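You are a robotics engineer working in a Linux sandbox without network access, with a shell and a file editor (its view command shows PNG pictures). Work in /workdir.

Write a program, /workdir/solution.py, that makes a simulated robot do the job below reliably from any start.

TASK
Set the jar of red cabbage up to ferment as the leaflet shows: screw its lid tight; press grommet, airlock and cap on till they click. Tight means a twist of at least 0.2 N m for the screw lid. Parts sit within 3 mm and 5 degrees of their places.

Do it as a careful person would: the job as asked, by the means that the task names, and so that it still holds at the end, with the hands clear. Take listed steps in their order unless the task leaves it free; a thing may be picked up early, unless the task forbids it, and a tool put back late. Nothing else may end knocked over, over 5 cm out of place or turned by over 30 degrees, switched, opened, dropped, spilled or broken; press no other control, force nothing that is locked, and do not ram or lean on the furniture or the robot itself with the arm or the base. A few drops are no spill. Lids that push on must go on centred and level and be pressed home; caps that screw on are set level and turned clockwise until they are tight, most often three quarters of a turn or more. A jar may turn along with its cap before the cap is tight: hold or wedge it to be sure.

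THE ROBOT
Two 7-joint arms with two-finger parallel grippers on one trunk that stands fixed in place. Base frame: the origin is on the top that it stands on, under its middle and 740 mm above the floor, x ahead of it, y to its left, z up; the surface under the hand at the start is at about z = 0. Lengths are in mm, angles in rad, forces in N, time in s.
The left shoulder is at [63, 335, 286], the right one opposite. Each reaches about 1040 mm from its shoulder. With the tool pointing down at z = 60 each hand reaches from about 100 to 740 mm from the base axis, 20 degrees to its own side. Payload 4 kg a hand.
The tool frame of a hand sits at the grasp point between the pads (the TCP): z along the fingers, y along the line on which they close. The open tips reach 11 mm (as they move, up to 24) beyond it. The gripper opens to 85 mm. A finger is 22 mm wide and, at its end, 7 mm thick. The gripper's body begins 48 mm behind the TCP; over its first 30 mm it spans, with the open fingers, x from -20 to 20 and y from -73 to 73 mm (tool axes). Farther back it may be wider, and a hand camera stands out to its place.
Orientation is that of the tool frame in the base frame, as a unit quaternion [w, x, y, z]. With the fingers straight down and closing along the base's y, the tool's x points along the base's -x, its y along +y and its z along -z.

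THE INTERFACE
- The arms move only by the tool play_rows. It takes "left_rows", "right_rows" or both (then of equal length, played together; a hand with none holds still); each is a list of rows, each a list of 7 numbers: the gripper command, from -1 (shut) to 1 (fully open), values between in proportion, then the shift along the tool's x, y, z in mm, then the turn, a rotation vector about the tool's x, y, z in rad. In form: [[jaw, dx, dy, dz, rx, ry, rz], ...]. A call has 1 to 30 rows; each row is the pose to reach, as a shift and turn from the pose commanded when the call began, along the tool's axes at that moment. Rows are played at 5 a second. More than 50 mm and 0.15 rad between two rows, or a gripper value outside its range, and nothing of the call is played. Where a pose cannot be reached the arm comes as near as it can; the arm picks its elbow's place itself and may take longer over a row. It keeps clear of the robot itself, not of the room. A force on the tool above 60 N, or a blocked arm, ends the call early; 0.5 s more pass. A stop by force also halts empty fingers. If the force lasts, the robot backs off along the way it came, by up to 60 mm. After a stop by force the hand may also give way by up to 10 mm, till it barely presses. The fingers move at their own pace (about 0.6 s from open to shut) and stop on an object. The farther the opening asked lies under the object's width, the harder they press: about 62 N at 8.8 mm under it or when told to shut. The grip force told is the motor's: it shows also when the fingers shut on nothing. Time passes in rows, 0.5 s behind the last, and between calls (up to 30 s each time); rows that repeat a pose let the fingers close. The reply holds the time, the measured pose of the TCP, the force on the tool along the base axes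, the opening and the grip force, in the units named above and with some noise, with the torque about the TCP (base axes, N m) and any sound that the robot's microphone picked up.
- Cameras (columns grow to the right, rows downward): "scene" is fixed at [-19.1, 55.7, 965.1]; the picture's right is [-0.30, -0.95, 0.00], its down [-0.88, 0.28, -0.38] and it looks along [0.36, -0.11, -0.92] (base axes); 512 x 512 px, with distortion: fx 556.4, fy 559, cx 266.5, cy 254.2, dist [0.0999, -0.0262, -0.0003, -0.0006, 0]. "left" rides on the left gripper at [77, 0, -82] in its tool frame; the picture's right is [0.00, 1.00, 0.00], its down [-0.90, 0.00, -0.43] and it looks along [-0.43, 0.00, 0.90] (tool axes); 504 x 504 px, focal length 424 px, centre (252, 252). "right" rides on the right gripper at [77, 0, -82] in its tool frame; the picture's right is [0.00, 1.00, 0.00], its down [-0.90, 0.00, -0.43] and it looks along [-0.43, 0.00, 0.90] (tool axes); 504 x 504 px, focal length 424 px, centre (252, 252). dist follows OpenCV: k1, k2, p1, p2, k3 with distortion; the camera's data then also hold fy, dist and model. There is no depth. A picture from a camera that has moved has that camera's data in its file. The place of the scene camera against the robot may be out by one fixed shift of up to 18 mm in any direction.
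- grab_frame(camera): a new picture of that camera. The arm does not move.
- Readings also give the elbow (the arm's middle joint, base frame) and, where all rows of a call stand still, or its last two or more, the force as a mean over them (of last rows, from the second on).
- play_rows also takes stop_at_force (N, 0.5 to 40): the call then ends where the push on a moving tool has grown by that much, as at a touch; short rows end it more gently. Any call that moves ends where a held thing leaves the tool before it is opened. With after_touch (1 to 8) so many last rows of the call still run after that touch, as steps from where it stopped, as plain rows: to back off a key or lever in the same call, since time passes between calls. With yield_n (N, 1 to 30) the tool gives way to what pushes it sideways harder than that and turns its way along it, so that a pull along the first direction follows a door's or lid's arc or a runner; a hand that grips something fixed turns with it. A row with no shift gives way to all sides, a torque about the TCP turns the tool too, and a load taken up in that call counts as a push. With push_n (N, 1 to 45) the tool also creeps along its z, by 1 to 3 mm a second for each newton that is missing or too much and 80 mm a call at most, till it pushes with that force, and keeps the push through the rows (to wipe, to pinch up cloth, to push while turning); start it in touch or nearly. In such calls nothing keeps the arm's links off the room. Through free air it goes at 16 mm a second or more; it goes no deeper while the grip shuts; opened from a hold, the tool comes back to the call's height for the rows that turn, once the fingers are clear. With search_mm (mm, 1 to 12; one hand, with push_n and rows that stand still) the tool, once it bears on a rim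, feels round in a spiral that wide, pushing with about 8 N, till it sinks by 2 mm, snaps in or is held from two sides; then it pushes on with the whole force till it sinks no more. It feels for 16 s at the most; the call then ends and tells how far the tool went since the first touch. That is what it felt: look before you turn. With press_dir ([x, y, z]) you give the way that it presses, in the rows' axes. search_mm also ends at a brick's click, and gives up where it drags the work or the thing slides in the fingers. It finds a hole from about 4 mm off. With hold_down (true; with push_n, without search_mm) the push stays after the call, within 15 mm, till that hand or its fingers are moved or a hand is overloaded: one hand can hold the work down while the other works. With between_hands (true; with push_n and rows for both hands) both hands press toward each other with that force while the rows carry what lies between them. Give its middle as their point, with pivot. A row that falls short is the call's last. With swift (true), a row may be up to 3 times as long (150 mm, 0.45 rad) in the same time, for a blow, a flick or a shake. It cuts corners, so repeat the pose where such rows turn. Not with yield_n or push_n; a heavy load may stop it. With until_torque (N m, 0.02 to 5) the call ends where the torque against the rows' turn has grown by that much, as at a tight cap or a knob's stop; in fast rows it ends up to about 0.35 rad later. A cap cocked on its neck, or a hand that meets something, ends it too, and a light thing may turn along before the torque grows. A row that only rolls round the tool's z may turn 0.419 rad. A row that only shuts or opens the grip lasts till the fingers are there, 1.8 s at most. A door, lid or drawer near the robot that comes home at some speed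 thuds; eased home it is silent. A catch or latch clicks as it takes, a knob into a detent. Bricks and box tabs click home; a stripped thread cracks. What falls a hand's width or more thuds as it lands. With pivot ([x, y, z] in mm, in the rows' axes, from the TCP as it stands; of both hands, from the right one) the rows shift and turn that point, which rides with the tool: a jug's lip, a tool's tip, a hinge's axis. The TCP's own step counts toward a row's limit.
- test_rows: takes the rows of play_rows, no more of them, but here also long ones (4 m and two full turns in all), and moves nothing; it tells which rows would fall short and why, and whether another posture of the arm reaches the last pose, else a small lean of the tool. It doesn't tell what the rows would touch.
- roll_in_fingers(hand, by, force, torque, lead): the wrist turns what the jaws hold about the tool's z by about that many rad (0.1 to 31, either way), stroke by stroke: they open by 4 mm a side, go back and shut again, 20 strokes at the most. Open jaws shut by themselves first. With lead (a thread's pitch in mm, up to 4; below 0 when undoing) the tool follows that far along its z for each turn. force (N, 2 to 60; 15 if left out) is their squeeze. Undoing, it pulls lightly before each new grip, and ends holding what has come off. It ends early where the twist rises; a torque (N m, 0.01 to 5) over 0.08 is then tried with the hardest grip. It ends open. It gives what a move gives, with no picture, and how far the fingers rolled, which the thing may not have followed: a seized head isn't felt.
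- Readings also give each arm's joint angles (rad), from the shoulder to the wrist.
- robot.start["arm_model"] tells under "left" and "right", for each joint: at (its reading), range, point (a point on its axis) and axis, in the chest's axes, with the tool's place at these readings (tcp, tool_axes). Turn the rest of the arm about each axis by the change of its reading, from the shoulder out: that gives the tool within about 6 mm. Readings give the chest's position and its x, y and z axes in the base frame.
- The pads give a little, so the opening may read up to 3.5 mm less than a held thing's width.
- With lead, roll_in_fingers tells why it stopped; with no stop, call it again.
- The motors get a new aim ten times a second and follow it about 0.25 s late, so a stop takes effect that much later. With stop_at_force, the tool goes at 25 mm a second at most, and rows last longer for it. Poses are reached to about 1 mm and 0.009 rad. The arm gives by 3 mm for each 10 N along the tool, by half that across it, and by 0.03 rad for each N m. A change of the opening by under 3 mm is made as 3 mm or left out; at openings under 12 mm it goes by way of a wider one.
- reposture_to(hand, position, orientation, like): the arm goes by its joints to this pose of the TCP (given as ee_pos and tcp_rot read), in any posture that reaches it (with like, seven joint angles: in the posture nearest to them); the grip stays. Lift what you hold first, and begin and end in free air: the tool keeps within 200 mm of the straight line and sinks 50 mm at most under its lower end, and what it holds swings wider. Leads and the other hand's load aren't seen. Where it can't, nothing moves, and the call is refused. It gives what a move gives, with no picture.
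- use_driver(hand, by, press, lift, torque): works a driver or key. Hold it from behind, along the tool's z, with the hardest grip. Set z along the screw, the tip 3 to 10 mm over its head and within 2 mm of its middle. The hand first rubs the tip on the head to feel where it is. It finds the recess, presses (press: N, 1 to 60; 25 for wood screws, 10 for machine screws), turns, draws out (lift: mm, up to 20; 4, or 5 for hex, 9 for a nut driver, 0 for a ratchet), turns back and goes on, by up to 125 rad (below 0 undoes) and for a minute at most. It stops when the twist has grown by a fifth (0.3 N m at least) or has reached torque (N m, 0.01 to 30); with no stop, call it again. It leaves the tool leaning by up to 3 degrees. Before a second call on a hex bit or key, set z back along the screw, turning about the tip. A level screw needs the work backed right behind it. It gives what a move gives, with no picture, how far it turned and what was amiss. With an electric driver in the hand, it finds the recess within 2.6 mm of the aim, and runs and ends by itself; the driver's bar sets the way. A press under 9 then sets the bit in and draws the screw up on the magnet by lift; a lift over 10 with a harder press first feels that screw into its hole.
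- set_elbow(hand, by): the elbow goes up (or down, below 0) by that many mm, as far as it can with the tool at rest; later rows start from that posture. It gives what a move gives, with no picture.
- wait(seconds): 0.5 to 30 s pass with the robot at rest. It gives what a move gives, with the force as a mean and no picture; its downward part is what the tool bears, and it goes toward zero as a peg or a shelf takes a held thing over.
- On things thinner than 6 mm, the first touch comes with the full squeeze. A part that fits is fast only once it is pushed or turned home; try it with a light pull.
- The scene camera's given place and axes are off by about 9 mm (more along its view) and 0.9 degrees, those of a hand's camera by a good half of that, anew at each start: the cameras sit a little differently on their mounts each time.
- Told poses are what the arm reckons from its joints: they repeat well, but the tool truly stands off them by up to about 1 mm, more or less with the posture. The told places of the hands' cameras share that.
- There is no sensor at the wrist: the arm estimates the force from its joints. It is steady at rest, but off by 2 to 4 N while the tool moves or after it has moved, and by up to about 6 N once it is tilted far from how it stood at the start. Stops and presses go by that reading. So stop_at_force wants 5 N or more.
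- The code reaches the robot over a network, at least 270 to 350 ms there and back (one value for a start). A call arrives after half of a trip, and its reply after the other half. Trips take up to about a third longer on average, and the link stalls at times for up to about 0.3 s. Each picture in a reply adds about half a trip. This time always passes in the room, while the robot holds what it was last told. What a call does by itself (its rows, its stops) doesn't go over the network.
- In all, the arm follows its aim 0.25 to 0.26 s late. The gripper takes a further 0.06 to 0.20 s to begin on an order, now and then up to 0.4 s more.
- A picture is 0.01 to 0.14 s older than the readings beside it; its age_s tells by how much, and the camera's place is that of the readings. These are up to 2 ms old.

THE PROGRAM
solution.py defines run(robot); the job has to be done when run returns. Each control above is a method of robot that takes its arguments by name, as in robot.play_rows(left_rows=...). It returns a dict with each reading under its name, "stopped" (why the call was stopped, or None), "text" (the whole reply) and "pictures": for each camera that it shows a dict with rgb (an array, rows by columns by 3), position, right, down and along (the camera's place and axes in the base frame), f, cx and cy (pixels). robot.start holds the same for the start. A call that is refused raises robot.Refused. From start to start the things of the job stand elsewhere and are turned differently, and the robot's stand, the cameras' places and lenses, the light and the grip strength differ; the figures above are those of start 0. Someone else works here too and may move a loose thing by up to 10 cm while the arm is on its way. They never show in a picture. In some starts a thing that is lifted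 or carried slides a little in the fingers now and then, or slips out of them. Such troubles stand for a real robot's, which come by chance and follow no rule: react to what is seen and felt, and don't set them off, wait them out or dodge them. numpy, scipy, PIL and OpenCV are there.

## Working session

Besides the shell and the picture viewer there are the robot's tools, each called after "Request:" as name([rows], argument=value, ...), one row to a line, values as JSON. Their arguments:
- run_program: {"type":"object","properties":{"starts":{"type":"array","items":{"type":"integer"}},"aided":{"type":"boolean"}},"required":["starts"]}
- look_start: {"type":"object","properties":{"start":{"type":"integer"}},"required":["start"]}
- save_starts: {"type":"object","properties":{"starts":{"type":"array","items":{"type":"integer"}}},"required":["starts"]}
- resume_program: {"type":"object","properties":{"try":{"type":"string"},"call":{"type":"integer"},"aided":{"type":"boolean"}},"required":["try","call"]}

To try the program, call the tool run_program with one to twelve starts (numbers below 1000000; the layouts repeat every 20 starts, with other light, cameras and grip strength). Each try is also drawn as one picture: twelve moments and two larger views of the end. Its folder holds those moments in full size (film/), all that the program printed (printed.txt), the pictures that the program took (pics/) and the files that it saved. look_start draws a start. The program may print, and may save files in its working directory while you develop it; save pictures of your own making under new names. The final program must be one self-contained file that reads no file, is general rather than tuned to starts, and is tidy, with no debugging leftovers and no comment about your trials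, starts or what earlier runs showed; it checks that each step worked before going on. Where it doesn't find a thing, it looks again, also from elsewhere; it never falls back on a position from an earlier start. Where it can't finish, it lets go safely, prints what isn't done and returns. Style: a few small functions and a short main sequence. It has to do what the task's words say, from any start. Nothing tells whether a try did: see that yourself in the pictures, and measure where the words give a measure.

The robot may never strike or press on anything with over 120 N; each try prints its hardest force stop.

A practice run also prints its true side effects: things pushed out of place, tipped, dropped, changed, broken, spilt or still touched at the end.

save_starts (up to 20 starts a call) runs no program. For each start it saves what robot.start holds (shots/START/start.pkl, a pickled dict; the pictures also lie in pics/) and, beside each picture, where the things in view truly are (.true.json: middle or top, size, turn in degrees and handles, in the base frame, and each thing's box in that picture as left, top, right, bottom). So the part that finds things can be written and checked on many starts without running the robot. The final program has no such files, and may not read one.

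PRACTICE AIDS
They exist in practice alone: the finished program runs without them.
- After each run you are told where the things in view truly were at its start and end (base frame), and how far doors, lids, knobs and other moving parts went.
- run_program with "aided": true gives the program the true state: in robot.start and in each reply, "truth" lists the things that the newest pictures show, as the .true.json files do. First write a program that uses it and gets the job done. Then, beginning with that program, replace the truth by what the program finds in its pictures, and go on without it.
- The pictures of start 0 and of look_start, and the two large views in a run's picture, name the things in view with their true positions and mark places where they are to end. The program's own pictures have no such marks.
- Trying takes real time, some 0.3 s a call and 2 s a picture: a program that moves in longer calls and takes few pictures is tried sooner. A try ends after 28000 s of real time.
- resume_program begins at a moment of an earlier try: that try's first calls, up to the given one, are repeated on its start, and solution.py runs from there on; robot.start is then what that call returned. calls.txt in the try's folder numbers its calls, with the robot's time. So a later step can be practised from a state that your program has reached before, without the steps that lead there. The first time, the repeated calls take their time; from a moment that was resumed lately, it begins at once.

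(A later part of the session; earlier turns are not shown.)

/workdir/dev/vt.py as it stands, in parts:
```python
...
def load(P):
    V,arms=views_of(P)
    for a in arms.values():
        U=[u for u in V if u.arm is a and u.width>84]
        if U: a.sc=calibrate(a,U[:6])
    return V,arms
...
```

```bash
cd /workdir && for f in $(grep -a -l "slipped" runs/05[789]*/log.txt runs/06[07]*/log.txt runs/072*/log.txt); do echo == $f; grep -a -B5 "!!.*slipped" $f | cut -c1-170 | grep -a -v "^--"; done
```

```text
== runs/057_start108/log.txt
238   669    . play r [173.5  82.   33.7] F [-1.1 -0.7 -0.6] Tz 0.03 w 50.0 g0 q [-0.   0.1] stop  
239   671    . play r [173.5  82.   33.7] F [-1.5 -0.4 -0.4] Tz -0.01 w 35.2 g19 q [-0.   0.1]   
240   673    . play r [173.5  81.7 124.6] F [-0.2 -0.7 -1.3] Tz -0.02 w 31.6 g0 q [-0.   0.1]   the held thing left the tool; the co
241   675    . play r [173.6  81.6 124.2] F [-0.6 -0.8 -1.1] Tz -0.04 w 31.6 g0 q [-0.   0.1]   
241   675 >> set_on  right airlock cup
241   675 !! set_on it slipped out of the fingers
== runs/059_start133/log.txt
272   793    . play r [352.6 137.5  31.7] F [-0.6  1.8  0.7] Tz 0.03 w 50.4 g0 q [-0.   1.2] stop  
273   795    . play r [352.4 137.7  31.7] F [-0.6  1.7  0.8] Tz 0.0 w 36.0 g18 q [-0.   1.2]   
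274   797    . play r [352.6 137.8 117. ] F [-1.7  1.2 -0.7] Tz -0.09 w 31.5 g0 q [-0.   1.3]   the held thing left the tool; the co
275   798    . play r [352.3 138.1 121.9] F [-1.7  0.4 -1.4] Tz -0.01 w 31.5 g0 q [-0.   1.3]   
275   798 >> set_on  right airlock cup
275   798 !! set_on it slipped out of the fingers
== runs/067_start146/log.txt
237   661    . play r [332.1 229.4  31.9] F [-0.7  0.9  1.4] Tz 0.25 w 50.4 g0 q [-0.1 -1.2] stop  
238   663    . play r [332.1 229.3  31.9] F [-0.8  0.9  1.3] Tz 0.25 w 35.3 g18 q [-0.1 -1.2]   
239   665    . play r [332.  229.6 122.2] F [ 0.2  0.1 -0.7] Tz 0.11 w 31.5 g0 q [-0.1 -1.3]   the held thing left the tool; the co
240   666    . play r [332.  229.6 122.2] F [ 0.1  0.2 -0.9] Tz 0.11 w 31.5 g0 q [-0.1 -1.3]   
240   666 >> set_on  right airlock cup
240   666 !! set_on it slipped out of the fingers
== runs/072_start157/log.txt
245   675    . play l [160.1 -47.   33.1] F [1.1 0.  0.5] Tz -0.1 w 50.0 g0 q [0.  0.7] stop  
246   677    . play l [160.1 -47.   33.4] F [1.1 0.  0.5] Tz -0.1 w 35.3 g18 q [0.  0.7]   
247   678    . play l [160.  -46.7 117.5] F [ 1.  -1.1 -0.4] Tz -0.02 w 32.0 g0 q [-0.   0.8]   the held thing left the tool; the co
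248   680    . play l [160.  -46.5 123.9] F [ 1.  -0.9  0. ] Tz 0.19 w 32.0 g0 q [-0.   0.8]   
248   680 >> set_on  left airlock cup
248   680 !! set_on it slipped out of the fingers
== runs/072_start160/log.txt
 96   347    . play l [ 304.9 -388.5   39. ] F [ 1.1 -0.8  0. ] Tz -0.04 w 37.6 g0 q [-0.   2.6] stop  
 97   349    . play l [ 304.9 -388.6   39.2] F [ 1.1 -0.8  0.1] Tz -0.03 w 23.6 g24 q [-0.   2.6]   
 98   351    . play l [ 304.8 -388.8  127.8] F [ 1.8  0.4 -0.6] Tz -0.31 w 18.8 g0 q [-0.   2.6]   the held thing left the tool; the co
 99   352    . play l [ 305.1 -388.7  128.9] F [ 0.9  1.3 -0.4] Tz -0.24 w 18.8 g0 q [-0.   2.6]   
 99   352 >> set_on  left weight
 99   352 !! set_on it slipped out of the fingers
312   944    . play r [300.  202.2  36.1] F [-0.8  1.9  2. ] Tz 0.0 w 23.2 g0 q [ 0.  -1.9] stop  
313   946    . play r [299.8 202.   35.8] F [-0.7  1.9  2.2] Tz 0.01 w 9.2 g30 q [ 0.  -1.9]   
314   948    . play r [299.6 201.9 116. ] F [-0.9  0.6 -0.9] Tz -0.09 w 4.8 g0 q [ 0.  -1.9]   the held thing left the tool; the co
315   949    . play r [300.2 202.6 126.4] F [-0.7  0.3 -2.3] Tz 0.12 w 4.8 g0 q [ 0.  -1.9]   
315   949 >> hand_over  right airlock cup
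315   949 !! hand_over it slipped out of the fingers
== runs/072_start161/log.txt
128   374    . play l [ 225.2 -281.5   50.1] F [1.  0.3 0.3] Tz 0.08 w 54.0 g0 q [ 0.  -2.1] stop  
129   376    . play l [ 225.2 -281.6   50.2] F [0.6 0.7 0.7] Tz 0.05 w 38.9 g33 q [ 0.  -2.1]   
130   378    . play l [ 225.5 -281.4  140.5] F [-0.3  0.7  0.5] Tz -0.05 w 29.5 g0 q [ 0.  -2.1]   the held thing left the tool; the co
131   379    . play l [ 225.5 -281.4  140.4] F [-0.2  0.7  0.5] Tz -0.05 w 29.5 g0 q [ 0.  -2.1]   
131   379 >> set_on  left screw lid
131   379 !! set_on it slipped out of the fingers
170   524 >> hand_over  left screw lid
171   524 fit pic47 screw lid 0.72/60/71 moved [0.1 0.7 1.2] tilt 0.6 err [0.1 0.2 0.9] true [328.0, -358.0, 112.0] tilt 180
172   528    . play l [ 289.7 -249.8  290.2] F [-0.1  0.7 -0.8] Tz -0.06 w 0.0 g26 q [ 0.  -1.4]  thud the held thing left the tool; the co
173   529    . play l [ 280.8 -226.   340.6] F [-0.4  0.2 -0.3] Tz -0.05 w 0.0 g27 q [ 0.  -1.4]   
174   535    . repo l [390.    0.4 419.9] F [-0.3  2.5 -0.2] Tz -0.2 w 0.0 g26 q [ 0.  -2.2]   
174   535 !! hand_over it slipped out of the fingers
== runs/072_start164/log.txt
 60   204    . play l [ 421.4 -167.7   37.7] F [-0.8 -0.6  0.3] Tz 0.01 w 37.6 g0 q [-0.   1.7] stop  
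 61   206    . play l [ 421.4 -167.6   38. ] F [-0.6 -0.2  0.7] Tz 0.06 w 23.9 g20 q [-0.   1.7]   
 62   208    . play l [ 421.4 -168.1  128.8] F [ 0.2  0.3 -0.7] Tz 0.07 w 19.1 g0 q [-0.1  1.6]   the held thing left the tool; the co
 63   209    . play l [ 421.4 -168.1  128.7] F [ 0.2  0.4 -0.6] Tz 0.07 w 18.9 g0 q [-0.1  1.6]   
 63   209 >> set_on  left weight
 63   209 !! set_on it slipped out of the fingers
278   797    . play r [187.3 299.1  33.9] F [ 0.2  0.3 -0.3] Tz -0.06 w 50.0 g0 q [-0.   0.4] stop  
279   799    . play r [187.3 299.2  34.2] F [ 0.2  0.2 -0.2] Tz -0.07 w 35.9 g17 q [-0.   0.4]   
280   800    . play r [186.8 298.8 122. ] F [-1.2  1.1 -0.8] Tz -0.02 w 31.9 g0 q [-0.   0.3]   the held thing left the tool; the co
281   802    . play r [186.9 298.5 124.5] F [-1.   1.  -1.8] Tz -0.06 w 31.9 g0 q [-0.   0.3]   
281   802 >> set_on  right airlock cup
281   802 !! set_on it slipped out of the fingers
```

```bash
cd /workdir && grep -a "search sealing ring\|!!\|>> take" runs/056*/log.txt | cut -c1-160 | head -20; python - <<'E'
import pickle,glob,numpy as np
seen={}
for d in ['072_start161','072_start160','072_start163','072_start158']:
    P=pickle.load(open(f'/workdir/runs/{d}/pics.pkl','rb')); T={}
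    for p in P:
        for x in p['truth']:
            if 'centre' in x: T.setdefault((x['name'],x['centre'][0]>600),x)
    print(d,[(k[0],v['centre'],v['size']) for k,v in T.items() if not any(w in k[0] for w in ('airlock','float','grommet','ring','lid','weight','grid','rest'))])
E
```

```text
 29   565 search sealing ring (array([252.4, 104.3,  19.2]), 0)  36 0 0
 29   565 search sealing ring (array([252.6, 104.7,  19.2]), 0)  46 0 0
 29   565 >> take  press grid
 53   657 >> take  weight
 77   703 >> take  sealing ring
 97   749 !! set_on the hand met something
106   762 !! set_on the hand met something
113   772 !! set_on the hand met something
120   791 >> take  sealing ring
124   807 !! take the sealing ring is not where it was
154   896 search sealing ring (array([257.8, 112.7,  19.2]), 0)  49 0 0 0
154   896 >> take  sealing ring
193  1015 >> take  screw lid
267  1216 >> take  grommet
267  1216 !! take no room to take the grommet
296  1298 >> take  grommet
296  1298 !! take no room to take the grommet
324  1412 >> take  grommet
324  1412 !! take no room to take the grommet
352  1526 >> take  grommetTraceback (most recent call last):
  File "<stdin>", line 8, in <module>
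KeyError: 'size'
```

View /workdir/runs/072_start161/film.png

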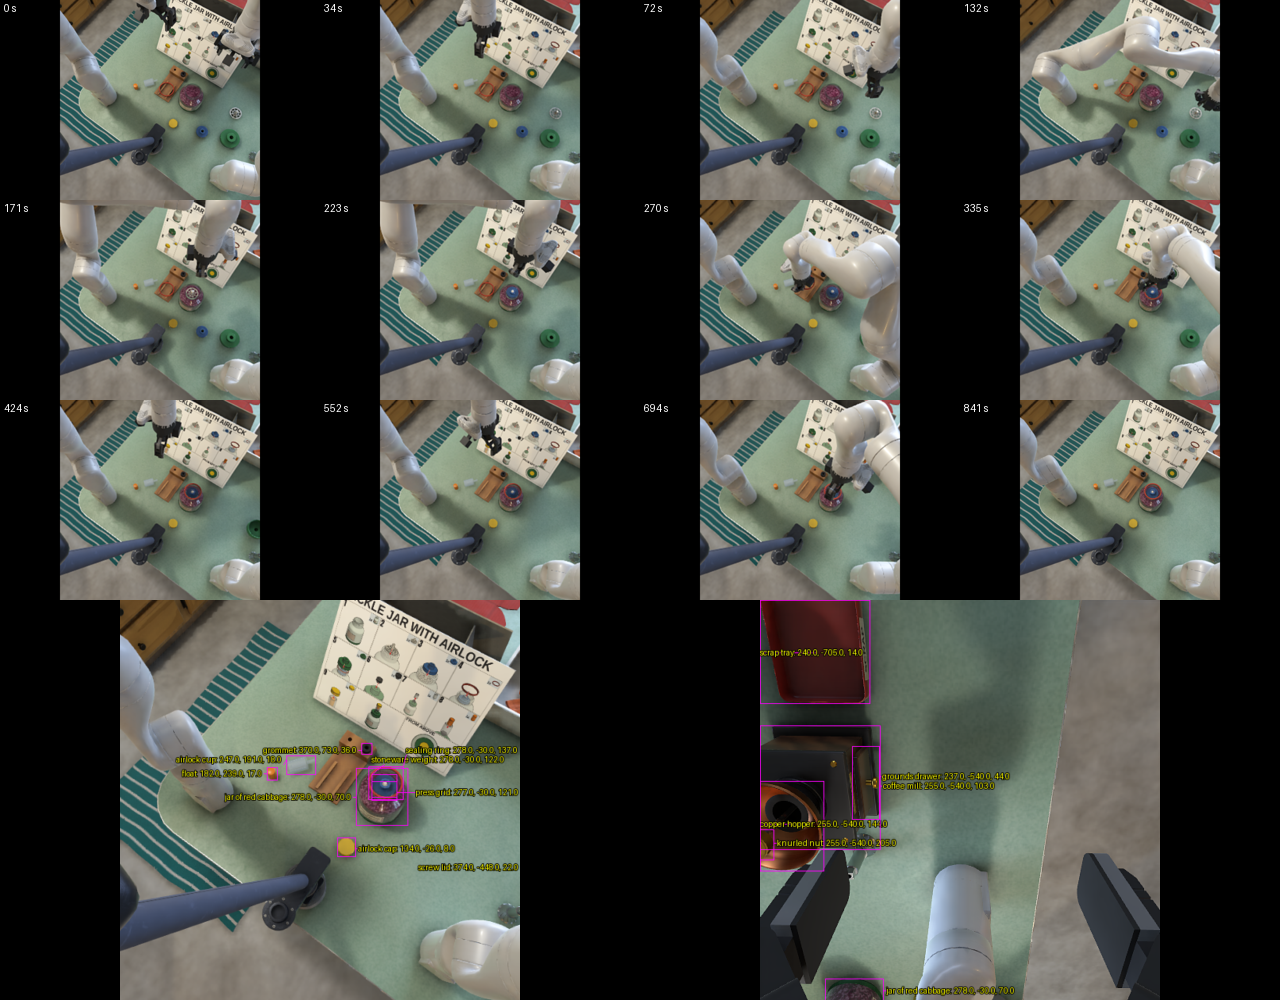

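```bash
cd /workdir && grep -a "search grommet\|!!\|>> take\|plan" runs/056*/log.txt | cut -c1-200 | tail -22; python - <<'E'
import pickle,glob,numpy as np
for d in ['072_start161','072_start160','072_start163','072_start158']:
    P=pickle.load(open(f'/workdir/runs/{d}/pics.pkl','rb')); T={}
    for p in P:
        for x in p['truth']:
            if 'centre' in x: T.setdefault((x['name'],x['centre'][0]>600),x)
    print(d,[(k[0],[int(c) for c in v['centre']],[int(c) for c in v.get('size',[])]) for k,v in T.items() if not any(w in k[0] for w in ('airlock','float','grommet','ring','lid','weight','grid','rest'))])
E
```

```text
193  1015 plan left lean 0.00 open 54 handicap 0.0 tool z [  0.  -0. -10.]
267  1216 >> take  grommet
267  1216 !! take no room to take the grommet
296  1298 search grommet (array([323.9,  40.6,  12.8]), 90)  10 8 5 6 6 7 25 7 6 9 3 19 10 4 7 15 7 4 0 9 0 19 7 8 3 2 8 17 7 4 7 2 3 19 2 4 2 0 12 12 8 8 0 2 15 12 8 8 0 3 21 8 4 12 0 0 11 12 0 3 8 5
296  1298 >> take  grommet
296  1298 !! take no room to take the grommet
324  1412 search grommet (array([316.7,  45.4,  11.4]), 55)  10 6 5 8 7 6 25 7 7 9 22 10 4 8 5 14 8 3 5 0 0 18 8 4 10 0 18 9 5 7 3 20 9 5 2 0 12 9 9 0 3 3 15 12 9 5 22 8 3 5 12 10 6 3 0 8 18 4 8 0 9 3
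324  1412 >> take  grommet
324  1412 !! take no room to take the grommet
352  1526 search grommet (array([323.9,  40.5,  12.8]), 90)  10 6 5 7 7 7 25 7 7 8 18 9 4 8 1 2 14 9 5 0 7 9 20 9 5 7 2 6 16 10 7 5 2 19 7 6 4 0 9 12 9 0 3 2 15 9 12 7 0 0 21 8 5 12 0 10 11 9 4 1 0 5 
352  1526 >> take  grommet
352  1526 !! take no room to take the grommet
380  1640 search grommet (array([ 320.4, -500.8,   12.8]), 90)  10 6 6 6 7 7 25 7 7 9 20 4 11 0 7 5 14 8 4 8 7 0 19 8 4 0 9 7 17 11 6 7 2 20 8 0 5 1 0 11 9 10 7 0 0 15 12 10 0 0 9 22 9 0 3 0 11 10 16 
380  1640 >> take  grommet
380  1640 plan right lean 1.57 open 40 handicap 1.5 tool z [ 0.1  2.6 -9.7]
384  1691 !! take the arm fell short
385  1694 >> take  grommet
385  1694 plan right lean -1.57 open 40 handicap 2.5 tool z [ 0.1  2.6 -9.7]
390  1714 !! take the arm fell short
391  1717 >> take  grommet
391  1717 plan right lean 1.57 open 40 handicap 1.5 tool z [ 0.1  2.6 -9.7]
396  1737 !! take the arm fell short
072_start161 [('jar of red cabbage', [280, -29, 70], [116, 116, 140]), ('leaflet', [529, 80, 133], [420, 193, 265]), ('new burr', [220, -410, 41], [44, 44, 82]), ('orange t-shirt', [757, -269, 36], []), ('enamel basin', [760, -260, 40], [310, 240, 80]), ('coffee mill', [255, -540, 103], [136, 136, 206]), ('copper hopper', [255, -540, 144], [101, 98, 62])]
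072_start160 [('jar of red cabbage', [268, -102, 70], [116, 116, 140]), ('knurled nut', [255, -590, 205], [28, 28, 18]), ('leaflet', [454, 94, 133], [420, 193, 265]), ('copper hopper', [255, -590, 144], [101, 98, 62]), ('coffee mill', [255, -590, 103], [136, 136, 206]), ('scrap tray', [240, -755, 14], [125, 110, 28]), ('new burr', [220, -460, 41], [44, 44, 82]), ('orange t-shirt', [757, -319, 36], []), ('enamel basin', [760, -310, 40], [310, 240, 80]), ('leaflet', [721, 80, 133], [420, 193, 265]), ('grounds drawer', [237, -590, 44], [88, 124, 50])]
072_start163 [('jar of red cabbage', [301, 64, 70], [116, 116, 140]), ('knurled nut', [255, -440, 205], [28, 28, 18]), ('leaflet', [518, 166, 133], [420, 193, 265]), ('copper hopper', [255, -440, 144], [101, 98, 62]), ('scrap tray', [240, -605, 14], [125, 110, 28]), ('coffee mill', [255, -440, 103], [136, 136, 206]), ('grounds drawer', [237, -440, 44], [88, 124, 50]), ('new burr', [220, -310, 41], [44, 44, 82]), ('orange t-shirt', [757, -169, 36], []), ('enamel basin', [760, -160, 40], [310, 240, 80]), ('leaflet', [721, 230, 133], [420, 193, 265])]
072_start158 [('jar of red cabbage', [285, -114, 70], [116, 116, 140]), ('knurled nut', [205, -590, 205], [28, 28, 18]), ('copper hopper', [205, -590, 144], [101, 98, 62]), ('leaflet', [479, 30, 133], [420, 193, 265]), ('coffee mill', [205, -590, 103], [136, 136, 206]), ('grounds drawer', [187, -590, 44], [88, 124, 50]), ('new burr', [170, -460, 41], [44, 44, 82]), ('leaflet', [671, 80, 133], [420, 193, 265])]
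```

```bash
cd /workdir && ls && cat build.sh && wc -l src/* && cat src/e_scene.py
```

```text
build.sh
dev
log.txt
pics
runs
shots
solution.py
src
start0
tmp
#!/bin/sh
# build.sh [dev]  -> solution.py
cd /workdir; cat src/[a-g]_*.py > solution.py
[ "$1" = dev ] && cat dev/log.py >> solution.py
python -c "import ast;ast.parse(open('solution.py').read())" && wc -l solution.py
   95 src/a_geom.py
  252 src/b_vision.py
  114 src/c_things.py
  137 src/d_arm.py
  213 src/e_scene.py
  166 src/f_plan.py
  377 src/g_steps.py
 1354 total

# ---------------------------------------------------------------- keeping track

SEEN = 0.22                     # least share of a thing's outline that counts as seeing it


def top_of(thing):
    return max(high for _, _, high in thing.shape.cylinders)


def radius_of(thing):
    return thing.shape.cylinders[0][0]


def middle(thing, where):
    """Level axes at a thing's middle."""
    return pose(*apply(where, thing.face * UP))


def sliding(thing, where, by):
    """The spread of a thing that can only slide and turn on its support."""
    turns = isinstance(thing.shape, Edged) or tilt(where) > 0.5
    return by, by, 0, 0, 0, turns * by / (100 if isinstance(thing.shape, Edged) else 40)


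def coloured(thing, where, views, hiders):
    """Whether a part's colour shows just inside its rim."""
    if thing not in PARTS:
        return True
    radius, _, high = thing.shape.cylinders[0]
    points = apply(where, (radius - 2.4) * np.column_stack([np.cos(YAWS), np.sin(YAWS), 0 * YAWS]) + high * UP)
    tints = np.hstack([view.tints(thing.colour, points, hiders) for view in views])
    return tints.sum() > 0.12 * len(tints)


def match(thing, where, by, views, hiders, rounds=12):
    """Slide a thing by some mm till its outline fits; the score counts only if its colour is there too."""
    where, score = fit(thing.shape, where, middle(thing, where), sliding(thing, where, by), views, hiders, rounds)
    return where, score * coloured(thing, where, views, hiders)


def weigh(thing, where, by, views, hiders):
    """Like match, but the thing's mark counts for much, either way, wherever it should show."""
    where, score = match(thing, where, by, views, hiders, 9)
    if thing.mark and score > 0:
        _, shown = fit(thing.mark, where, middle(thing, where), sliding(thing, where, 0.4), views,
                       hiders + thing.shape.solids(where)[:1], 6)
        score += 1.5 * (min(shown, score) - 0.4 * score) * (shown != 0)
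    return where, score


def fallen(thing):
    """Lists of the ways a thing may lie on the table after a fall."""
    for angle in thing.tips:
        tipped = pose(ry=angle) @ pose(z=-thing.face)
        lowest = min(apply(tipped, np.array([radius, 0, z]))[2] for shape in (thing.shape, thing.mark) if shape
                     for radius, *ends in shape.cylinders for z in ends)
        for yaws in np.split(YAWS, 8) if tilt(tipped) > 0.1 else [[0.0]]:
            yield turned(raised(tipped, -lowest), yaws)


def simplest(thing, where, frame, spreads, views, hiders, margin):
    """Fit a thing within a small spread, and within a wide one only if that is better by a margin."""
    small, wide = (fit(thing.shape, where, frame, spread, views, hiders, 15) for spread in spreads)
    return wide if wide[1] > small[1] + margin else small


class Scene:
    """Where everything was last seen."""

    def __init__(self, robot):
        self.sounds = set()         # of parts clicking in or popping out since the last one was pressed home
        self.arms = [Arm(robot, side, self.sounds) for side in ("left", "right")]
        self.refused = robot.Refused
        self.poses = {}
        self.stack = [JAR]
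        self.fast = set()           # parts on the jar that are not to be taken off again
        self.bounds = None          # least and greatest y at which a thing of this job can be
        self.upset = set()          # things that were lost from sight and may have fallen over
        self.misses = []            # things that a close look did not bear out, and where
        self.grips = []             # arms and poses of the tool already tried on the present part

    def solids(self, *but):
        return ROBOT_SOLIDS + [solid for thing, where in self.poses.items() if thing not in but
                               for solid in thing.shape.solids(where)]

    def hiders(self, thing):
        return self.solids(*(self.stack[:self.stack.index(thing)] if thing in self.stack else []), thing)

    def seat(self, part):
        return pose(*self.poses[part.base][:2, 3], part.seat)

    def top(self):
        return max(thing.seat + top_of(thing) for thing in self.stack)

    def over_jar(self, part):
        return part in self.poses and JAR in self.poses and length((self.poses[part] - self.poses[JAR])[:2, 3]) < 15

    def add(self, part):
        """Take a part to be on the jar, until a look says otherwise."""
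        self.poses[part] = self.seat(part)
        self.stack.append(part)

    def put(self, thing, where):
        """Note a thing's pose; what is on the jar moves as one."""
        self.poses[thing] = where
        for other in self.stack * (thing in self.stack):
            self.poses[other] = pose(*where[:2, 3], other.seat)

    def lose(self, thing):
        """Forget where a thing is, so that it is searched for."""
        for lost in self.stack if thing in self.stack else [thing]:
            self.poses.pop(lost, None)
        self.upset.add(thing)

    def doubt(self, thing):
        """Forget where a thing is, and think less of that place from now on."""
        self.misses.append((thing, self.poses[thing]))
        self.lose(thing)

    def refit(self, thing, view, by):
        """Find a thing within some mm of its last place."""
        where, score = match(thing, self.poses[thing], by, [view], self.hiders(thing))
        if score < SEEN:
            self.doubt(thing)
            raise Trouble(f"the {thing.name} is not where it was")
        self.put(thing, where)

    def refine(self, thing, view):
        """Take a closer look into account, if it shows enough of a thing."""
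        where, score = match(thing, self.poses[thing], 1.5, [view], self.hiders(thing))
        if score > 2 * SEEN:
            self.put(thing, where)

    def attitudes(self, thing):
        """Lists of the ways a thing may be standing or lying now."""
        if thing in self.stack:
            return [[pose(z=thing.seat)]]
        return [*thing.attitudes, *(fallen(thing) if thing in self.upset else ())]

    def check_attitude(self, part, view):
        """Make sure from close by which way a part points; its turn round its own axis is kept."""
        now, hiders = self.poses[part], self.hiders(part)
        place = pose(*middle(part, now)[:2, 3])
        ways = [weigh(part, way, 6, [view], hiders) for way in
                [now] + [place @ way for ways in self.attitudes(part) for way in ways[::2]]]
        where, score = max(ways, key=lambda way: way[1] - 0.05 * (way[0][:3, 2] @ now[:3, 2] < 0.95))
        if score > SEEN:
            self.put(part, where @ pose(rz=step_of(inverse(where) @ now)[5]))
            if where[:3, 2] @ now[:3, 2] < 0.95:
                raise Trouble("it lies another way")

    def search(self, thing, views):
        """Look for a thing anywhere on the table; tells whether it was found."""
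        hiders, found = self.hiders(thing), []
        for attitudes in self.attitudes(thing):
            for where, contrast in likely_poses(thing, attitudes, views, hiders):
                where, score = (match if thing in self.stack else weigh)(thing, where, 5, views, hiders)
                misses = sum(other is thing and length((place - where)[:3, 3]) < 20 for other, place in self.misses)
                if score > 0.6 * SEEN and (thing not in self.upset or self.bounds[0] < where[1, 3] < self.bounds[1]):
                    found.append((score * contrast * 0.3 ** misses, where))
        if found:
            _, where = max(found, key=lambda candidate: candidate[0])
            spread = (3, 3, 5, 0.12, 0.12, 0.05) if thing in PARTS and thing not in self.stack else np.zeros(6)
            self.put(thing, simplest(thing, where, middle(thing, where), (sliding(thing, where, 2), spread), views,
                                     hiders, 0.15)[0])
        return bool(found)

    def other(self, arm):
        return self.arms[self.arms[0] is arm]

    def true_up(self, arm, views):
        """Turn a camera about the pads so that its views agree on where the things are."""
        step, _ = align([(thing.shape, where, view.tool, view, self.hiders(thing)) for view in views if view.arm is arm
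                         for thing, where in self.poses.items()], (0, 0, 0, 0.012, 0.012, 0.005), 9)
        arm.mount = inverse(pose(*step)) @ arm.mount

    def search_all(self, views):
        self.search(LEAFLET, views)
        any(self.search(thing, views) for thing in (LID, RING, JAR) if thing in self.stack)
        for thing in (REST, *PARTS):
            if thing not in self.stack:
                self.search(thing, views)

    def survey(self, shift):
        """Look round with the free hands and find the jar and all that is not yet on it."""
        views, untried = [], [arm for arm in self.arms if arm.mount is None]
        for arm in self.arms:
            if arm.load is None:
                self.other(arm).park()
                arm.grip(85)
                for yaw in np.linspace(-2.6, 2.6, 6):
                    arm.swing(arm.outward(np.array([290 - shift, (130 - shift) * arm.sign, TRAVEL_HEIGHT]), yaw))
                    views.append(arm.look())
                if arm in untried:
                    calibrate(arm, views[-6:])
        self.search_all(views)
        if untried:
            for arm in untried:
                self.true_up(arm, views)
            self.search_all(views)
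            sides = [0, *(where[1, 3] for where in self.poses.values())]
            self.bounds = min(sides) - 120, max(sides) + 200

    def find(self, *things):
        """Look round, from other places if need be, till the things are found."""
        for shift in (0, 70, -70, None):
            missing = [thing.name for thing in things if thing not in self.poses]
            if missing and shift is None:
                raise Missing("not found: " + ", ".join(missing))
            if missing:
                self.survey(shift)
```

```bash
cd /workdir && cat src/a_geom.py src/b_vision.py src/c_things.py
```

```text
"""Set a jar of red cabbage up to ferment: grid, weight, ring, lid, grommet, airlock, float, cap.

Lengths are in mm, angles in rad and forces in N. A pose is a 4 x 4 matrix, in the base frame
unless said otherwise. A part's own z is its axis, pointing up as it sits on the jar.
"""
import copy
from dataclasses import dataclass
from itertools import product

import cv2
import numpy as np
from scipy.spatial.transform import Rotation

UP = np.array([0.0, 0.0, 1.0])
YAWS = np.arange(24) * np.pi / 12
inverse = np.linalg.inv
length = np.linalg.norm


class Trouble(Exception):
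    """A step did not work out."""


class Missing(Trouble):
    """A thing was not to be seen from anywhere."""


# ---------------------------------------------------------------- geometry

def pose(x=0.0, y=0.0, z=0.0, rx=0.0, ry=0.0, rz=0.0):
    """A shift and a rotation vector as a pose."""
    matrix = np.eye(4)
    matrix[:3, :3] = Rotation.from_rotvec([rx, ry, rz]).as_matrix()
    matrix[:3, 3] = x, y, z
    return matrix


def step_of(matrix):
    """A pose as a shift and a rotation vector."""
    return np.r_[matrix[:3, 3], Rotation.from_matrix(matrix[:3, :3]).as_rotvec()]


def apply(matrix, points):
    return points @ matrix[:3, :3].T + matrix[:3, 3]


def raised(matrix, by):
    return pose(z=by) @ matrix


def tilt(matrix):
    """Angle between a pose's z and the vertical, up or down."""
    return np.arccos(min(1.0, abs(matrix[2, 2])))


def azimuth(vector):
    return np.arctan2(vector[1], vector[0])


def pointing(place, yaw, lean=0.0):
    """Tool pose: fingers down, camera towards yaw; lean tips the wrist away from the camera's side."""
    return pose(*place, rz=yaw) @ pose(ry=-lean) @ pose(rx=np.pi)


def fingertip(opening):
    """How far the fingertips reach beyond the TCP."""
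    return 0.92 * np.sqrt(57.15 ** 2 - (opening / 2 - 4.9) ** 2) - 28.6


class Solid:
    """A box about a pose's origin, or with two half sizes a cylinder about its z."""

    def __init__(self, where, *half):
        self.into, self.half = inverse(where), np.array(half, float)

    def distance(self, points):
        """Signed distance of points from the surface."""
        local = np.abs(apply(self.into, points))
        if len(self.half) == 2:
            local = np.stack([np.hypot(local[..., 0], local[..., 1]), local[..., 2]], -1)
        gap = local - self.half
        return length(np.maximum(gap, 0), axis=-1) + np.minimum(gap.max(-1), 0)

    def blocks(self, points, eye):
        """Whether it lies between each point and the eye."""
        start = apply(self.into, points)
        ray = apply(self.into, eye) - start + 1e-9
        middles, spans = -start / ray, (self.half[[0, -2, -1]] - 0.3) / np.abs(ray)
        if len(self.half) == 2:
            rate = np.sum(ray[..., :2] ** 2, -1, keepdims=True)
            middles[..., :2] = -np.sum((start * ray)[..., :2], -1, keepdims=True) / rate
            room = (self.half[0] - 0.3) ** 2 - np.sum((start + middles * ray)[..., :2] ** 2, -1, keepdims=True)
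            spans[..., :2] = np.sqrt(np.maximum(room, 0) / rate)
        return np.maximum((middles - spans).max(-1), 0) < np.minimum((middles + spans).min(-1), 1)


# ---------------------------------------------------------------- shapes

@dataclass(frozen=True)
class Round:
    """Cylinders (radius, from z, to z) on one axis; one of no height is just a rim."""
    cylinders: tuple
    clear: bool = False
    bulk: tuple = ()
    hollow: float = -1.0

    def solids(self, where):
        return [Solid(where @ pose(z=(low + high) / 2), radius, (high - low) / 2)
                for radius, low, high in self.bulk or self.cylinders if high > low]

    def outline(self, eye):
        """Points on the edges that face the eye, and the edges' directions."""
        points, tangents = [], []
        for radius, low, high in self.cylinders:
            angles = np.linspace(0, 2 * np.pi, int(16 + 1.5 * radius), endpoint=False)
            out = np.column_stack([np.cos(angles), np.sin(angles), 0 * angles])
            for z, open_face in {low: eye[2] < low, high: eye[2] > high}.items():
                seen = out[(out @ eye > radius) | open_face | self.clear]
                points.append(radius * seen + z * UP)
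                tangents.append(np.cross(UP, seen))
            if length(eye[:2]) > radius:
                heights = np.arange(low + 2, high - 1, 2.5)[:, None] * UP
                for angle in azimuth(eye) + np.array([-1, 1]) * np.arccos(radius / length(eye[:2])):
                    points.append(heights + radius * np.array([np.cos(angle), np.sin(angle), 0]))
                    tangents.append(0 * heights + UP)
        return np.vstack(points), np.vstack(tangents)


class Hoop(Round):
    """A thin ring, whose outline runs on both sides of its wall."""

    def outline(self, eye):
        (radius, low, high), = self.cylinders
        angles = np.linspace(0, 2 * np.pi, 90, endpoint=False)
        out = np.column_stack([np.cos(angles), np.sin(angles), 0 * angles])
        core, tangents = (radius + self.hollow) / 2 * out + (low + high) / 2 * UP, np.cross(UP, out)
        across = np.cross(tangents, eye - core)
        across /= length(across, axis=1, keepdims=True)
        halves = [np.sum(across * out, 1) * (radius - self.hollow) / 2, across[:, 2] * (high - low) / 2]
        across *= length(halves, 1.5, axis=0)[:, None]
        return np.vstack([core + across, core - across]), np.vstack([tangents, tangents])


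@dataclass(frozen=True)
class Edged:
    """Straight edges, each given by its two ends, and boxes (middle, turn, half sizes)."""
    edges: list
    boxes: tuple = ()
    clear: bool = False
    hollow: float = -1.0

    def solids(self, where):
        return [Solid(where @ pose(*middle, *turned), *half) for middle, turned, half in self.boxes]

    def outline(self, eye):
        starts, ends = np.array(self.edges, float).transpose(1, 0, 2)
        shares = np.linspace(0.1, 0.9, 16)[:, None, None]
        tangents = (ends - starts) / length(ends - starts, axis=1, keepdims=True)
        return (starts + shares * (ends - starts)).reshape(-1, 3), np.tile(tangents, (16, 1))


def rectangle(near, far, half_width):
    """The four edges of a rectangle from a near (x, z) to a far one."""
    corners = [(x, side * half_width, z) for (x, z), side in ((near, -1), (near, 1), (far, 1), (far, -1))]
    return list(zip(corners, corners[1:] + corners[:1]))


PADS = Edged([tuple((x, side * y, z) for x, y, z in edge) for side in (-1, 1) for edge in (
    ((-10.8, 42.6, 7.5), (-10.8, 42.6, -21.7)), ((-7.8, 42.6, 10.5), (7.8, 42.6, 10.5)),
    ((10.8, 44.2, 8.5), (10.8, 44.2, -26.7)), ((10.8, 49.35, 8.5), (10.8, 49.35, -26.7)),
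    ((10.8, 44.2, 7.55), (10.8, 49.35, 7.55)), ((10.8, 44.2, -26.7), (10.8, 49.35, -26.7)))])


def finger_solids(tool, opening):
    tip = fingertip(opening)
    return [Solid(tool @ pose(0, side * (opening / 2 + thick / 2), tip - behind), wide, thick / 2, long)
            for side in (-1, 1)
            for wide, thick, behind, long in ((11.5, 8, 18.5, 19), (8, 15, 30, 18), (12, 26, 55, 20))]


# ---------------------------------------------------------------- vision

def edge_field(shades):
    """At each pixel, cos and sin of twice the edge's direction, scaled to about 1 on a clean edge."""
    grey = shades.mean(2, keepdims=True)
    image = grey + 3 * cv2.GaussianBlur(shades - grey, (0, 0), 0.8)     # a pale thing may differ in hue alone
    dx, dy = (cv2.Sobel(image, cv2.CV_32F, *order, scale=0.125) for order in ((1, 0), (0, 1)))
    xx, yy, xy = (dx * dx).sum(2), (dy * dy).sum(2), (dx * dy).sum(2)
    around = cv2.GaussianBlur(xx + yy, (0, 0), 2.0)
    return np.dstack([xx - yy, 2 * xy]) / (2 * around + 1.5e-3)[..., None]


class View:
    """A picture of a hand's camera, with the place it was taken from."""

    def __init__(self, arm, picture):
        self.arm, self.fingers = arm, finger_solids(arm.pose, arm.width)
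        self.told = np.eye(4)
        self.told[:3] = np.column_stack([picture[key] for key in ("right", "down", "along", "position")])
        self.told_mount = inverse(arm.pose) @ self.told
        self.focal, self.centre = picture["f"], np.array([picture["cx"], picture["cy"]])
        self.shades = cv2.GaussianBlur(np.log(np.float32(picture["rgb"]) + 16), (0, 0), 0.7)
        self.edges = edge_field(self.shades)

    @property
    def tool(self):
        return self.told @ inverse(self.arm.told_mount)

    @property
    def camera(self):
        return self.tool @ self.arm.mount

    def moved_to(self, tool):
        """The same camera and fingers at another pose of the tool, to tell what they would see."""
        view = copy.copy(self)
        view.told, view.fingers = tool @ self.arm.told_mount, finger_solids(tool, self.arm.width)
        return view

    def project(self, points):
        local = apply(inverse(self.camera), points)
        return self.centre + self.focal * local[..., :2] / np.maximum(local[..., 2:], 1.0)

    def sees(self, points, solids):
        """Which points are in the picture and behind neither a finger nor a solid."""
        pixels, eye = self.project(points), self.camera[:3, 3]
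        seen = np.all((pixels > 3) & (pixels < np.array(self.shades.shape[1::-1]) - 4), axis=-1)
        for solid in (self.fingers + solids) * bool(seen.any()):
            seen[seen] = ~solid.blocks(points[seen], eye)
        return seen

    def tints(self, colour, points, solids):
        """A measure of colour at those of the points that are seen."""
        columns, rows = np.int32(self.project(points[self.sees(points, solids)]) + 0.5).T
        return colour(self.shades)[rows, columns]


def moved(frame, step):
    """The motion that a shift along a frame's axes and a turn round them make."""
    return frame @ pose(*step) @ inverse(frame)


def trace(shape, where, frame, view, hiders):
    """A shape's visible outline in a view: pixels, edge directions and how the pixels follow a frame's moves."""
    points, tangents = shape.outline(apply(inverse(where), view.camera[:3, 3]))
    seen = view.sees(apply(where, points), hiders + ([] if shape.clear else shape.solids(where)))
    points, tangents = apply(where, points[seen]), tangents[seen] @ where[:3, :3].T
    pixels = view.project(points)
    along = view.project(points + 0.1 * tangents) - pixels
    angle = 2 * np.arctan2(along[:, 0], -along[:, 1])
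    slopes = [view.project(apply(moved(frame, nudge), points)) - pixels for nudge in 1e-4 * np.eye(6)]
    return pixels, np.column_stack([np.cos(angle), np.sin(angle)]), np.array(slopes) * 1e4


def align(sightings, spread, rounds):
    """The step, within about spread, that lays outlines best on edges, and the share of them borne out.

    A sighting is a shape, its pose, the frame along and round whose axes it moves, a view and what may hide it.
    """
    dice, spread = np.random.default_rng(0), np.array(spread, float)
    mean, scatter = np.zeros(6), np.diag(spread)
    for count in range(rounds):
        if count % 3 == 0:
            origin, traces = mean, [(view, *trace(shape, moved(frame, mean) @ where, frame, view, hiders))
                                    for shape, where, frame, view, hiders in sightings]
        total = sum(len(pixels) for _, pixels, _, _ in traces)
        if total < 20:
            return np.zeros(6), 0.0
        offsets = dice.normal(size=(1500 if count < 2 else 300, 6)) @ scatter
        scores = np.zeros(len(offsets))
        for view, pixels, directions, slopes in traces:
            if len(pixels):
                moves = np.tensordot(offsets, slopes, 1)
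                blur = float(np.clip(0.15 * moves.std(), 0.01, 3.0))
                spots = np.float32(pixels + moves + np.tensordot(mean - origin, slopes, 1))
                found = cv2.remap(cv2.GaussianBlur(view.edges, (0, 0), blur), spots, None, cv2.INTER_LINEAR)
                scores += np.einsum("kni,ni->k", found, directions) * np.hypot(1, blur) / (total + 12 * len(traces))
        stray = np.sum(((mean + offsets) / (spread + 1e-9)) ** 2, axis=1)
        best = offsets[np.argsort(0.002 * stray - scores)[:20]]
        mean = mean + best.mean(0)
        scatter = np.linalg.qr(np.vstack([(best - best.mean(0)) / np.sqrt(20), 0.3 * scatter]))[1]
    return mean, float(scores.max())


def fit(shape, where, frame, spread, views, hiders, rounds=12):
    """Move a shape along and round a frame's axes till its outline lies on edges; gives its pose and score."""
    step, score = align([(shape, where, frame, view, hiders) for view in views], spread, rounds)
    return moved(frame, step) @ where, score


def calibrate(arm, views):
    """Find where the camera really sits on the hand, from the open fingers' pads in its pictures."""
    arm.mount = arm.told_mount = views[0].told_mount @ pose(
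        *np.mean([step_of(inverse(views[0].told_mount) @ view.told_mount) for view in views], 0))
    still = copy.copy(views[0])
    still.edges, still.fingers = np.median([view.edges for view in views], 0), []
    pads, score = fit(PADS, still.tool, still.tool, (4, 4, 6, 0.005, 0.005, 0.005), [still], [], rounds=21)
    arm.mount = inverse(pads) @ still.camera
    return score


MAP_STEP = 3.0


def lattice(x_from, x_to, y_to):
    x, y = np.meshgrid(np.arange(x_from, x_to, MAP_STEP), np.arange(-y_to, y_to, MAP_STEP))
    return np.dstack([x, y, 0 * x])


MAP = lattice(-60, 600, 504)


def level_map(views, colour, height, hiders):
    """A measure of colour drawn on a level plane and averaged over the views, and where it is known."""
    total, count = np.zeros((2, *MAP.shape[:2]), np.float32)
    for view in views:
        seen = view.sees(MAP[::2, ::2] + height * UP, hiders).repeat(2, 0).repeat(2, 1)
        pixels = np.float32(view.project(MAP + height * UP))
        total += seen * cv2.remap(colour(view.shades), pixels, None, cv2.INTER_LINEAR, None, cv2.BORDER_REPLICATE)
        count += seen
    return total / np.maximum(count, 1), np.float32(count > 0)


def zone_mean(layer, known, zone):
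    """At each cell of a map, its mean over a zone round that cell; NaN where too little of the zone is known."""
    shown, total = (cv2.filter2D(values, -1, np.float32(zone / zone.sum()), borderType=cv2.BORDER_CONSTANT)
                    for values in (known, layer))
    return np.where(shown > 0.5, total / np.maximum(shown, 0.5), np.nan)


def likely_poses(thing, attitudes, views, hiders):
    """Poses at which the thing's plan stands out best in its colour from an even ground, each with the contrast."""
    height = apply(attitudes[0], (thing.face - 0.5) * UP)[2]
    colour, known = level_map(views, thing.colour, height, hiders)
    patch, contrasts = lattice(-228, 229, 228) + height * UP, []
    for attitude in attitudes:
        away = thing.shape.solids(attitude)[0].distance(patch)
        away = np.maximum(away, thing.shape.hollow - length(patch[..., :2], axis=-1))
        ground, squares = (zone_mean(layer, known, (away > 3) & (away < 12)) for layer in (colour, colour ** 2))
        unevenness = 0.7 * np.sqrt(np.abs(squares - ground ** 2)) * isinstance(thing.shape, Round)
        contrasts.append(np.nan_to_num(zone_mean(colour, known, away < 0.5) - ground - unevenness, nan=-1.0))
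    contrast, poses = np.max(contrasts, 0), []
    floor = contrast.max() / 2.5
    while len(poses) < 6 and contrast.max() > floor:
        cell = np.unravel_index(contrast.argmax(), contrast.shape)
        poses.append((pose(*MAP[cell]) @ attitudes[np.argmax([layer[cell] for layer in contrasts])], contrast[cell]))
        contrast[length(MAP - MAP[cell], axis=-1) < 35] = -1
    return poses

# ---------------------------------------------------------------- the things

def tinted(red, blue, within):
    """Likeness to a hue, given as the logs of red and of blue over green."""
    return lambda shades: np.maximum(0, 1 - np.hypot(shades[..., 0] - shades[..., 1] - red,
                                                     shades[..., 2] - shades[..., 1] - blue) / within)


def standing_out(level, by):
    """How far a level from 0 to 255 lies over its surroundings, as a share of by."""
    level = np.uint8(np.clip(level, 0, 255))
    return np.clip((np.float32(level) - cv2.medianBlur(level, 121)) / by, 0, 1)


def white(shades):
    return standing_out(45 * shades.min(2), 12)


def milky(shades):
    return (white(shades) + standing_out(128 + 200 * (shades[..., 2] - shades[..., 1]), 30)) / 2


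def black(shades):
    return tinted(0.03, -0.03, 0.35)(shades) * np.clip((4.9 - shades.max(2)) / 0.8, 0, 1)


def not_green(shades):
    return 4 * np.clip(shades[..., 0] - shades[..., 1], -0.25, 0.08)


def turned(attitude, yaws=YAWS):
    return [pose(rz=yaw) @ attitude for yaw in yaws]


@dataclass(frozen=True, eq=False)
class Thing:
    name: str
    shape: object
    colour: object
    face: float                 # height, in its own frame, at which it is widest
    attitudes: tuple            # lists of the ways it may lie
    seat: float = 0.0           # its height over the table once home
    tips: tuple = ()            # angles at which it may come to rest after a fall
    mark: Round = None          # a detail that tells its ends apart


@dataclass(frozen=True, eq=False, kw_only=True)
class Part(Thing):
    width: float                # where it is gripped
    squeeze: float              # how far under that width the fingers are asked
    pinches: tuple              # points (y, z) at which to grip it, the best first
    base: Thing                 # what it is centred on
    leans: tuple = (0.0, -0.25, 0.25)
    spare: tuple = None         # y, z and width of a grip that only serves to hand it over
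    proud: float = 0.0          # how much higher it may rest before it is brought home
    drop: float = 0.0           # how far it may fall when let go
    snug: bool = False          # whether it may have to be felt into place
    press: float = None         # opening of the fingers that press it home


UPRIGHT = [pose()]
LEAFLET = Thing("leaflet", Edged(rectangle((0, 0), (134, 265), 210),
                                 (((76, 0, 128), (0, 0.468, 0), (10, 210, 148.5)),
                                  ((129, 0, 101), (0, 0.468, 0), (70, 210, 148.5)),
                                  ((100, 0, 10), (0, 0, 0), (100, 213, 12)))),
                not_green, 2, (turned(pose(), np.linspace(-0.3, 0.3, 13)),))
REST = Thing("drying rest", Edged(rectangle((-160, 8), (30, 8), 45) + rectangle((-20, 34), (20, 34), 45), (
    ((-65, 0, 4), (0, 0, 0), (95, 45, 4)), ((0, 0, 17), (0, 0, 0), (20, 45, 17)),
    ((-111, 22, 8), (0, 0, 0), (46, 4, 8)), ((-111, -22, 8), (0, 0, 0), (46, 4, 8)))),
    tinted(0.33, -0.33, 0.45), 8, (turned(pose()),))
JAR = Thing("jar", Round(((57.7, 86, 86), (55.5, 83.5, 83.5), (39, 106, 106), (36.2, 103, 103),
                          (38.8, 132.5, 132.5), (33.8, 138.7, 138.7), (31.2, 139, 139)), clear=True,
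                         bulk=((58, 0, 88), (50, 88, 98), (40, 98, 140))),
            tinted(0.4, 0.2, 0.5), 85, (UPRIGHT,))
JAR_RIM = 140.0
WIDE_LEANS = (0.0, -0.25, 0.25, -0.5, 0.5)
SIDE_LEANS = (1.0, 1.25, 0.8, 1.57, -0.8, -1.0, -1.25, -1.57)
SPARE_LEANS = (np.pi, 1.57, -1.57, 2.85, -2.85, 1.85, -1.85)
GRID = Part("press grid", Round(((28.9, 0, 3.6), (23.9, 3.6, 3.6), (5.9, 3.6, 28.5), (3.6, 31, 31)), hollow=23),
            white, 3.8, (UPRIGHT,), width=12, squeeze=4, pinches=((0, 19),), base=JAR, seat=105)
WEIGHT = Part("weight", Round(((27.9, 1.2, 11.1), (11.9, 11.1, 25), (6.4, 25, 25))),
              tinted(-0.25, 0.3, 0.4), 11, (UPRIGHT,), width=24, squeeze=5, pinches=((0, 20.5),),
              base=JAR, seat=109, snug=True)
RING = Part("sealing ring", Hoop(((38.7, 0, 6.8),), clear=True, hollow=33.8),
            tinted(0.78, -0.25, 0.45), 6.4, ([pose(z=16)], UPRIGHT), width=5, squeeze=5,
            pinches=((36, 1), (36, 6.5), (36, 8)), base=JAR, seat=134, leans=(0.0,), proud=8, drop=14)
LID = Part("screw lid", Round(((42.1, 0, 24.1), (20, 24.1, 44), (8.3, 44, 44))),
           tinted(-0.43, -0.31, 0.36), 24, (UPRIGHT,), width=40, squeeze=10, pinches=((0, 34),),
           base=RING, seat=120, proud=7,
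           tips=(np.pi,), mark=Round(((39, 0, 0),), clear=True), spare=(40.6, 9, 3))
GROMMET = Part("grommet", Round(((12.8, 8, 18), (5.1, 17, 17)), bulk=((12.8, 7, 16.9),)),
               black, 17, ([pose(z=27)],), width=26, squeeze=8, pinches=((0, 15.5),),
               base=LID, seat=157, leans=(0.0, -0.25, 0.25, *SIDE_LEANS), proud=3, snug=True, press=0,
               tips=(0, 0.96, 1.57, np.pi), mark=Round(((8, 0.5, 7),)), spare=(0, -0.5, 16))
CUP = Part("airlock cup", Round(((18, 23.5, 71), (14.8, 71, 71), (17, 21.5, 21.5), (4.4, 1.4, 21))),
           milky, 47, tuple(turned(pose(-47, 0, 18, ry=np.pi / 2), yaws) for yaws in np.split(YAWS, 2)),
           width=36, squeeze=4, pinches=((0, 42), (0, 52), (0, 24)),
           base=LID, seat=154.5, leans=SIDE_LEANS, proud=5, snug=True, press=22,
           tips=(np.pi,), mark=Round(((4.4, 1.4, 21),)), spare=(0, 8, 9))
FLOAT = Part("float", Round(((10.8, 1, 32.7), (10.1, 34, 34))),
             tinted(0.51, -0.77, 0.42), 30, (UPRIGHT,), width=22, squeeze=4, pinches=((0, 31),),
             base=CUP, seat=187, leans=WIDE_LEANS + SIDE_LEANS, drop=20, tips=(1.57, np.pi),
             mark=Round(((10.9, 29.1, 29.1), (10.9, 30.2, 30.2), (7.9, 0.5, 0.5)), clear=True), spare=(0, 8, 22))
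CAP = Part("airlock cap", Round(((21.6, 1, 13.5), (20, 15, 15))),
           tinted(0.17, -0.9, 0.7), 13, (UPRIGHT,), width=43, squeeze=4, pinches=((0, 10),),
           base=CUP, seat=214.5, leans=WIDE_LEANS, proud=5, snug=True, press=12,
           tips=(np.pi,), mark=Round(((18.2, 0, 0),), clear=True), spare=(0, 4, 43))
PARTS = (GRID, WEIGHT, RING, LID, GROMMET, CUP, FLOAT, CAP)

POLE = Solid(pose(-75, 0, 405, ry=-0.25), 20, 310)
ROBOT_SOLIDS = [POLE, Solid(pose(z=42), 54, 43), Solid(pose(-5, 0, 56), 85, 28, 56),
                Solid(pose(60, 330, 170), 52, 170), Solid(pose(60, -330, 170), 52, 170)]
```

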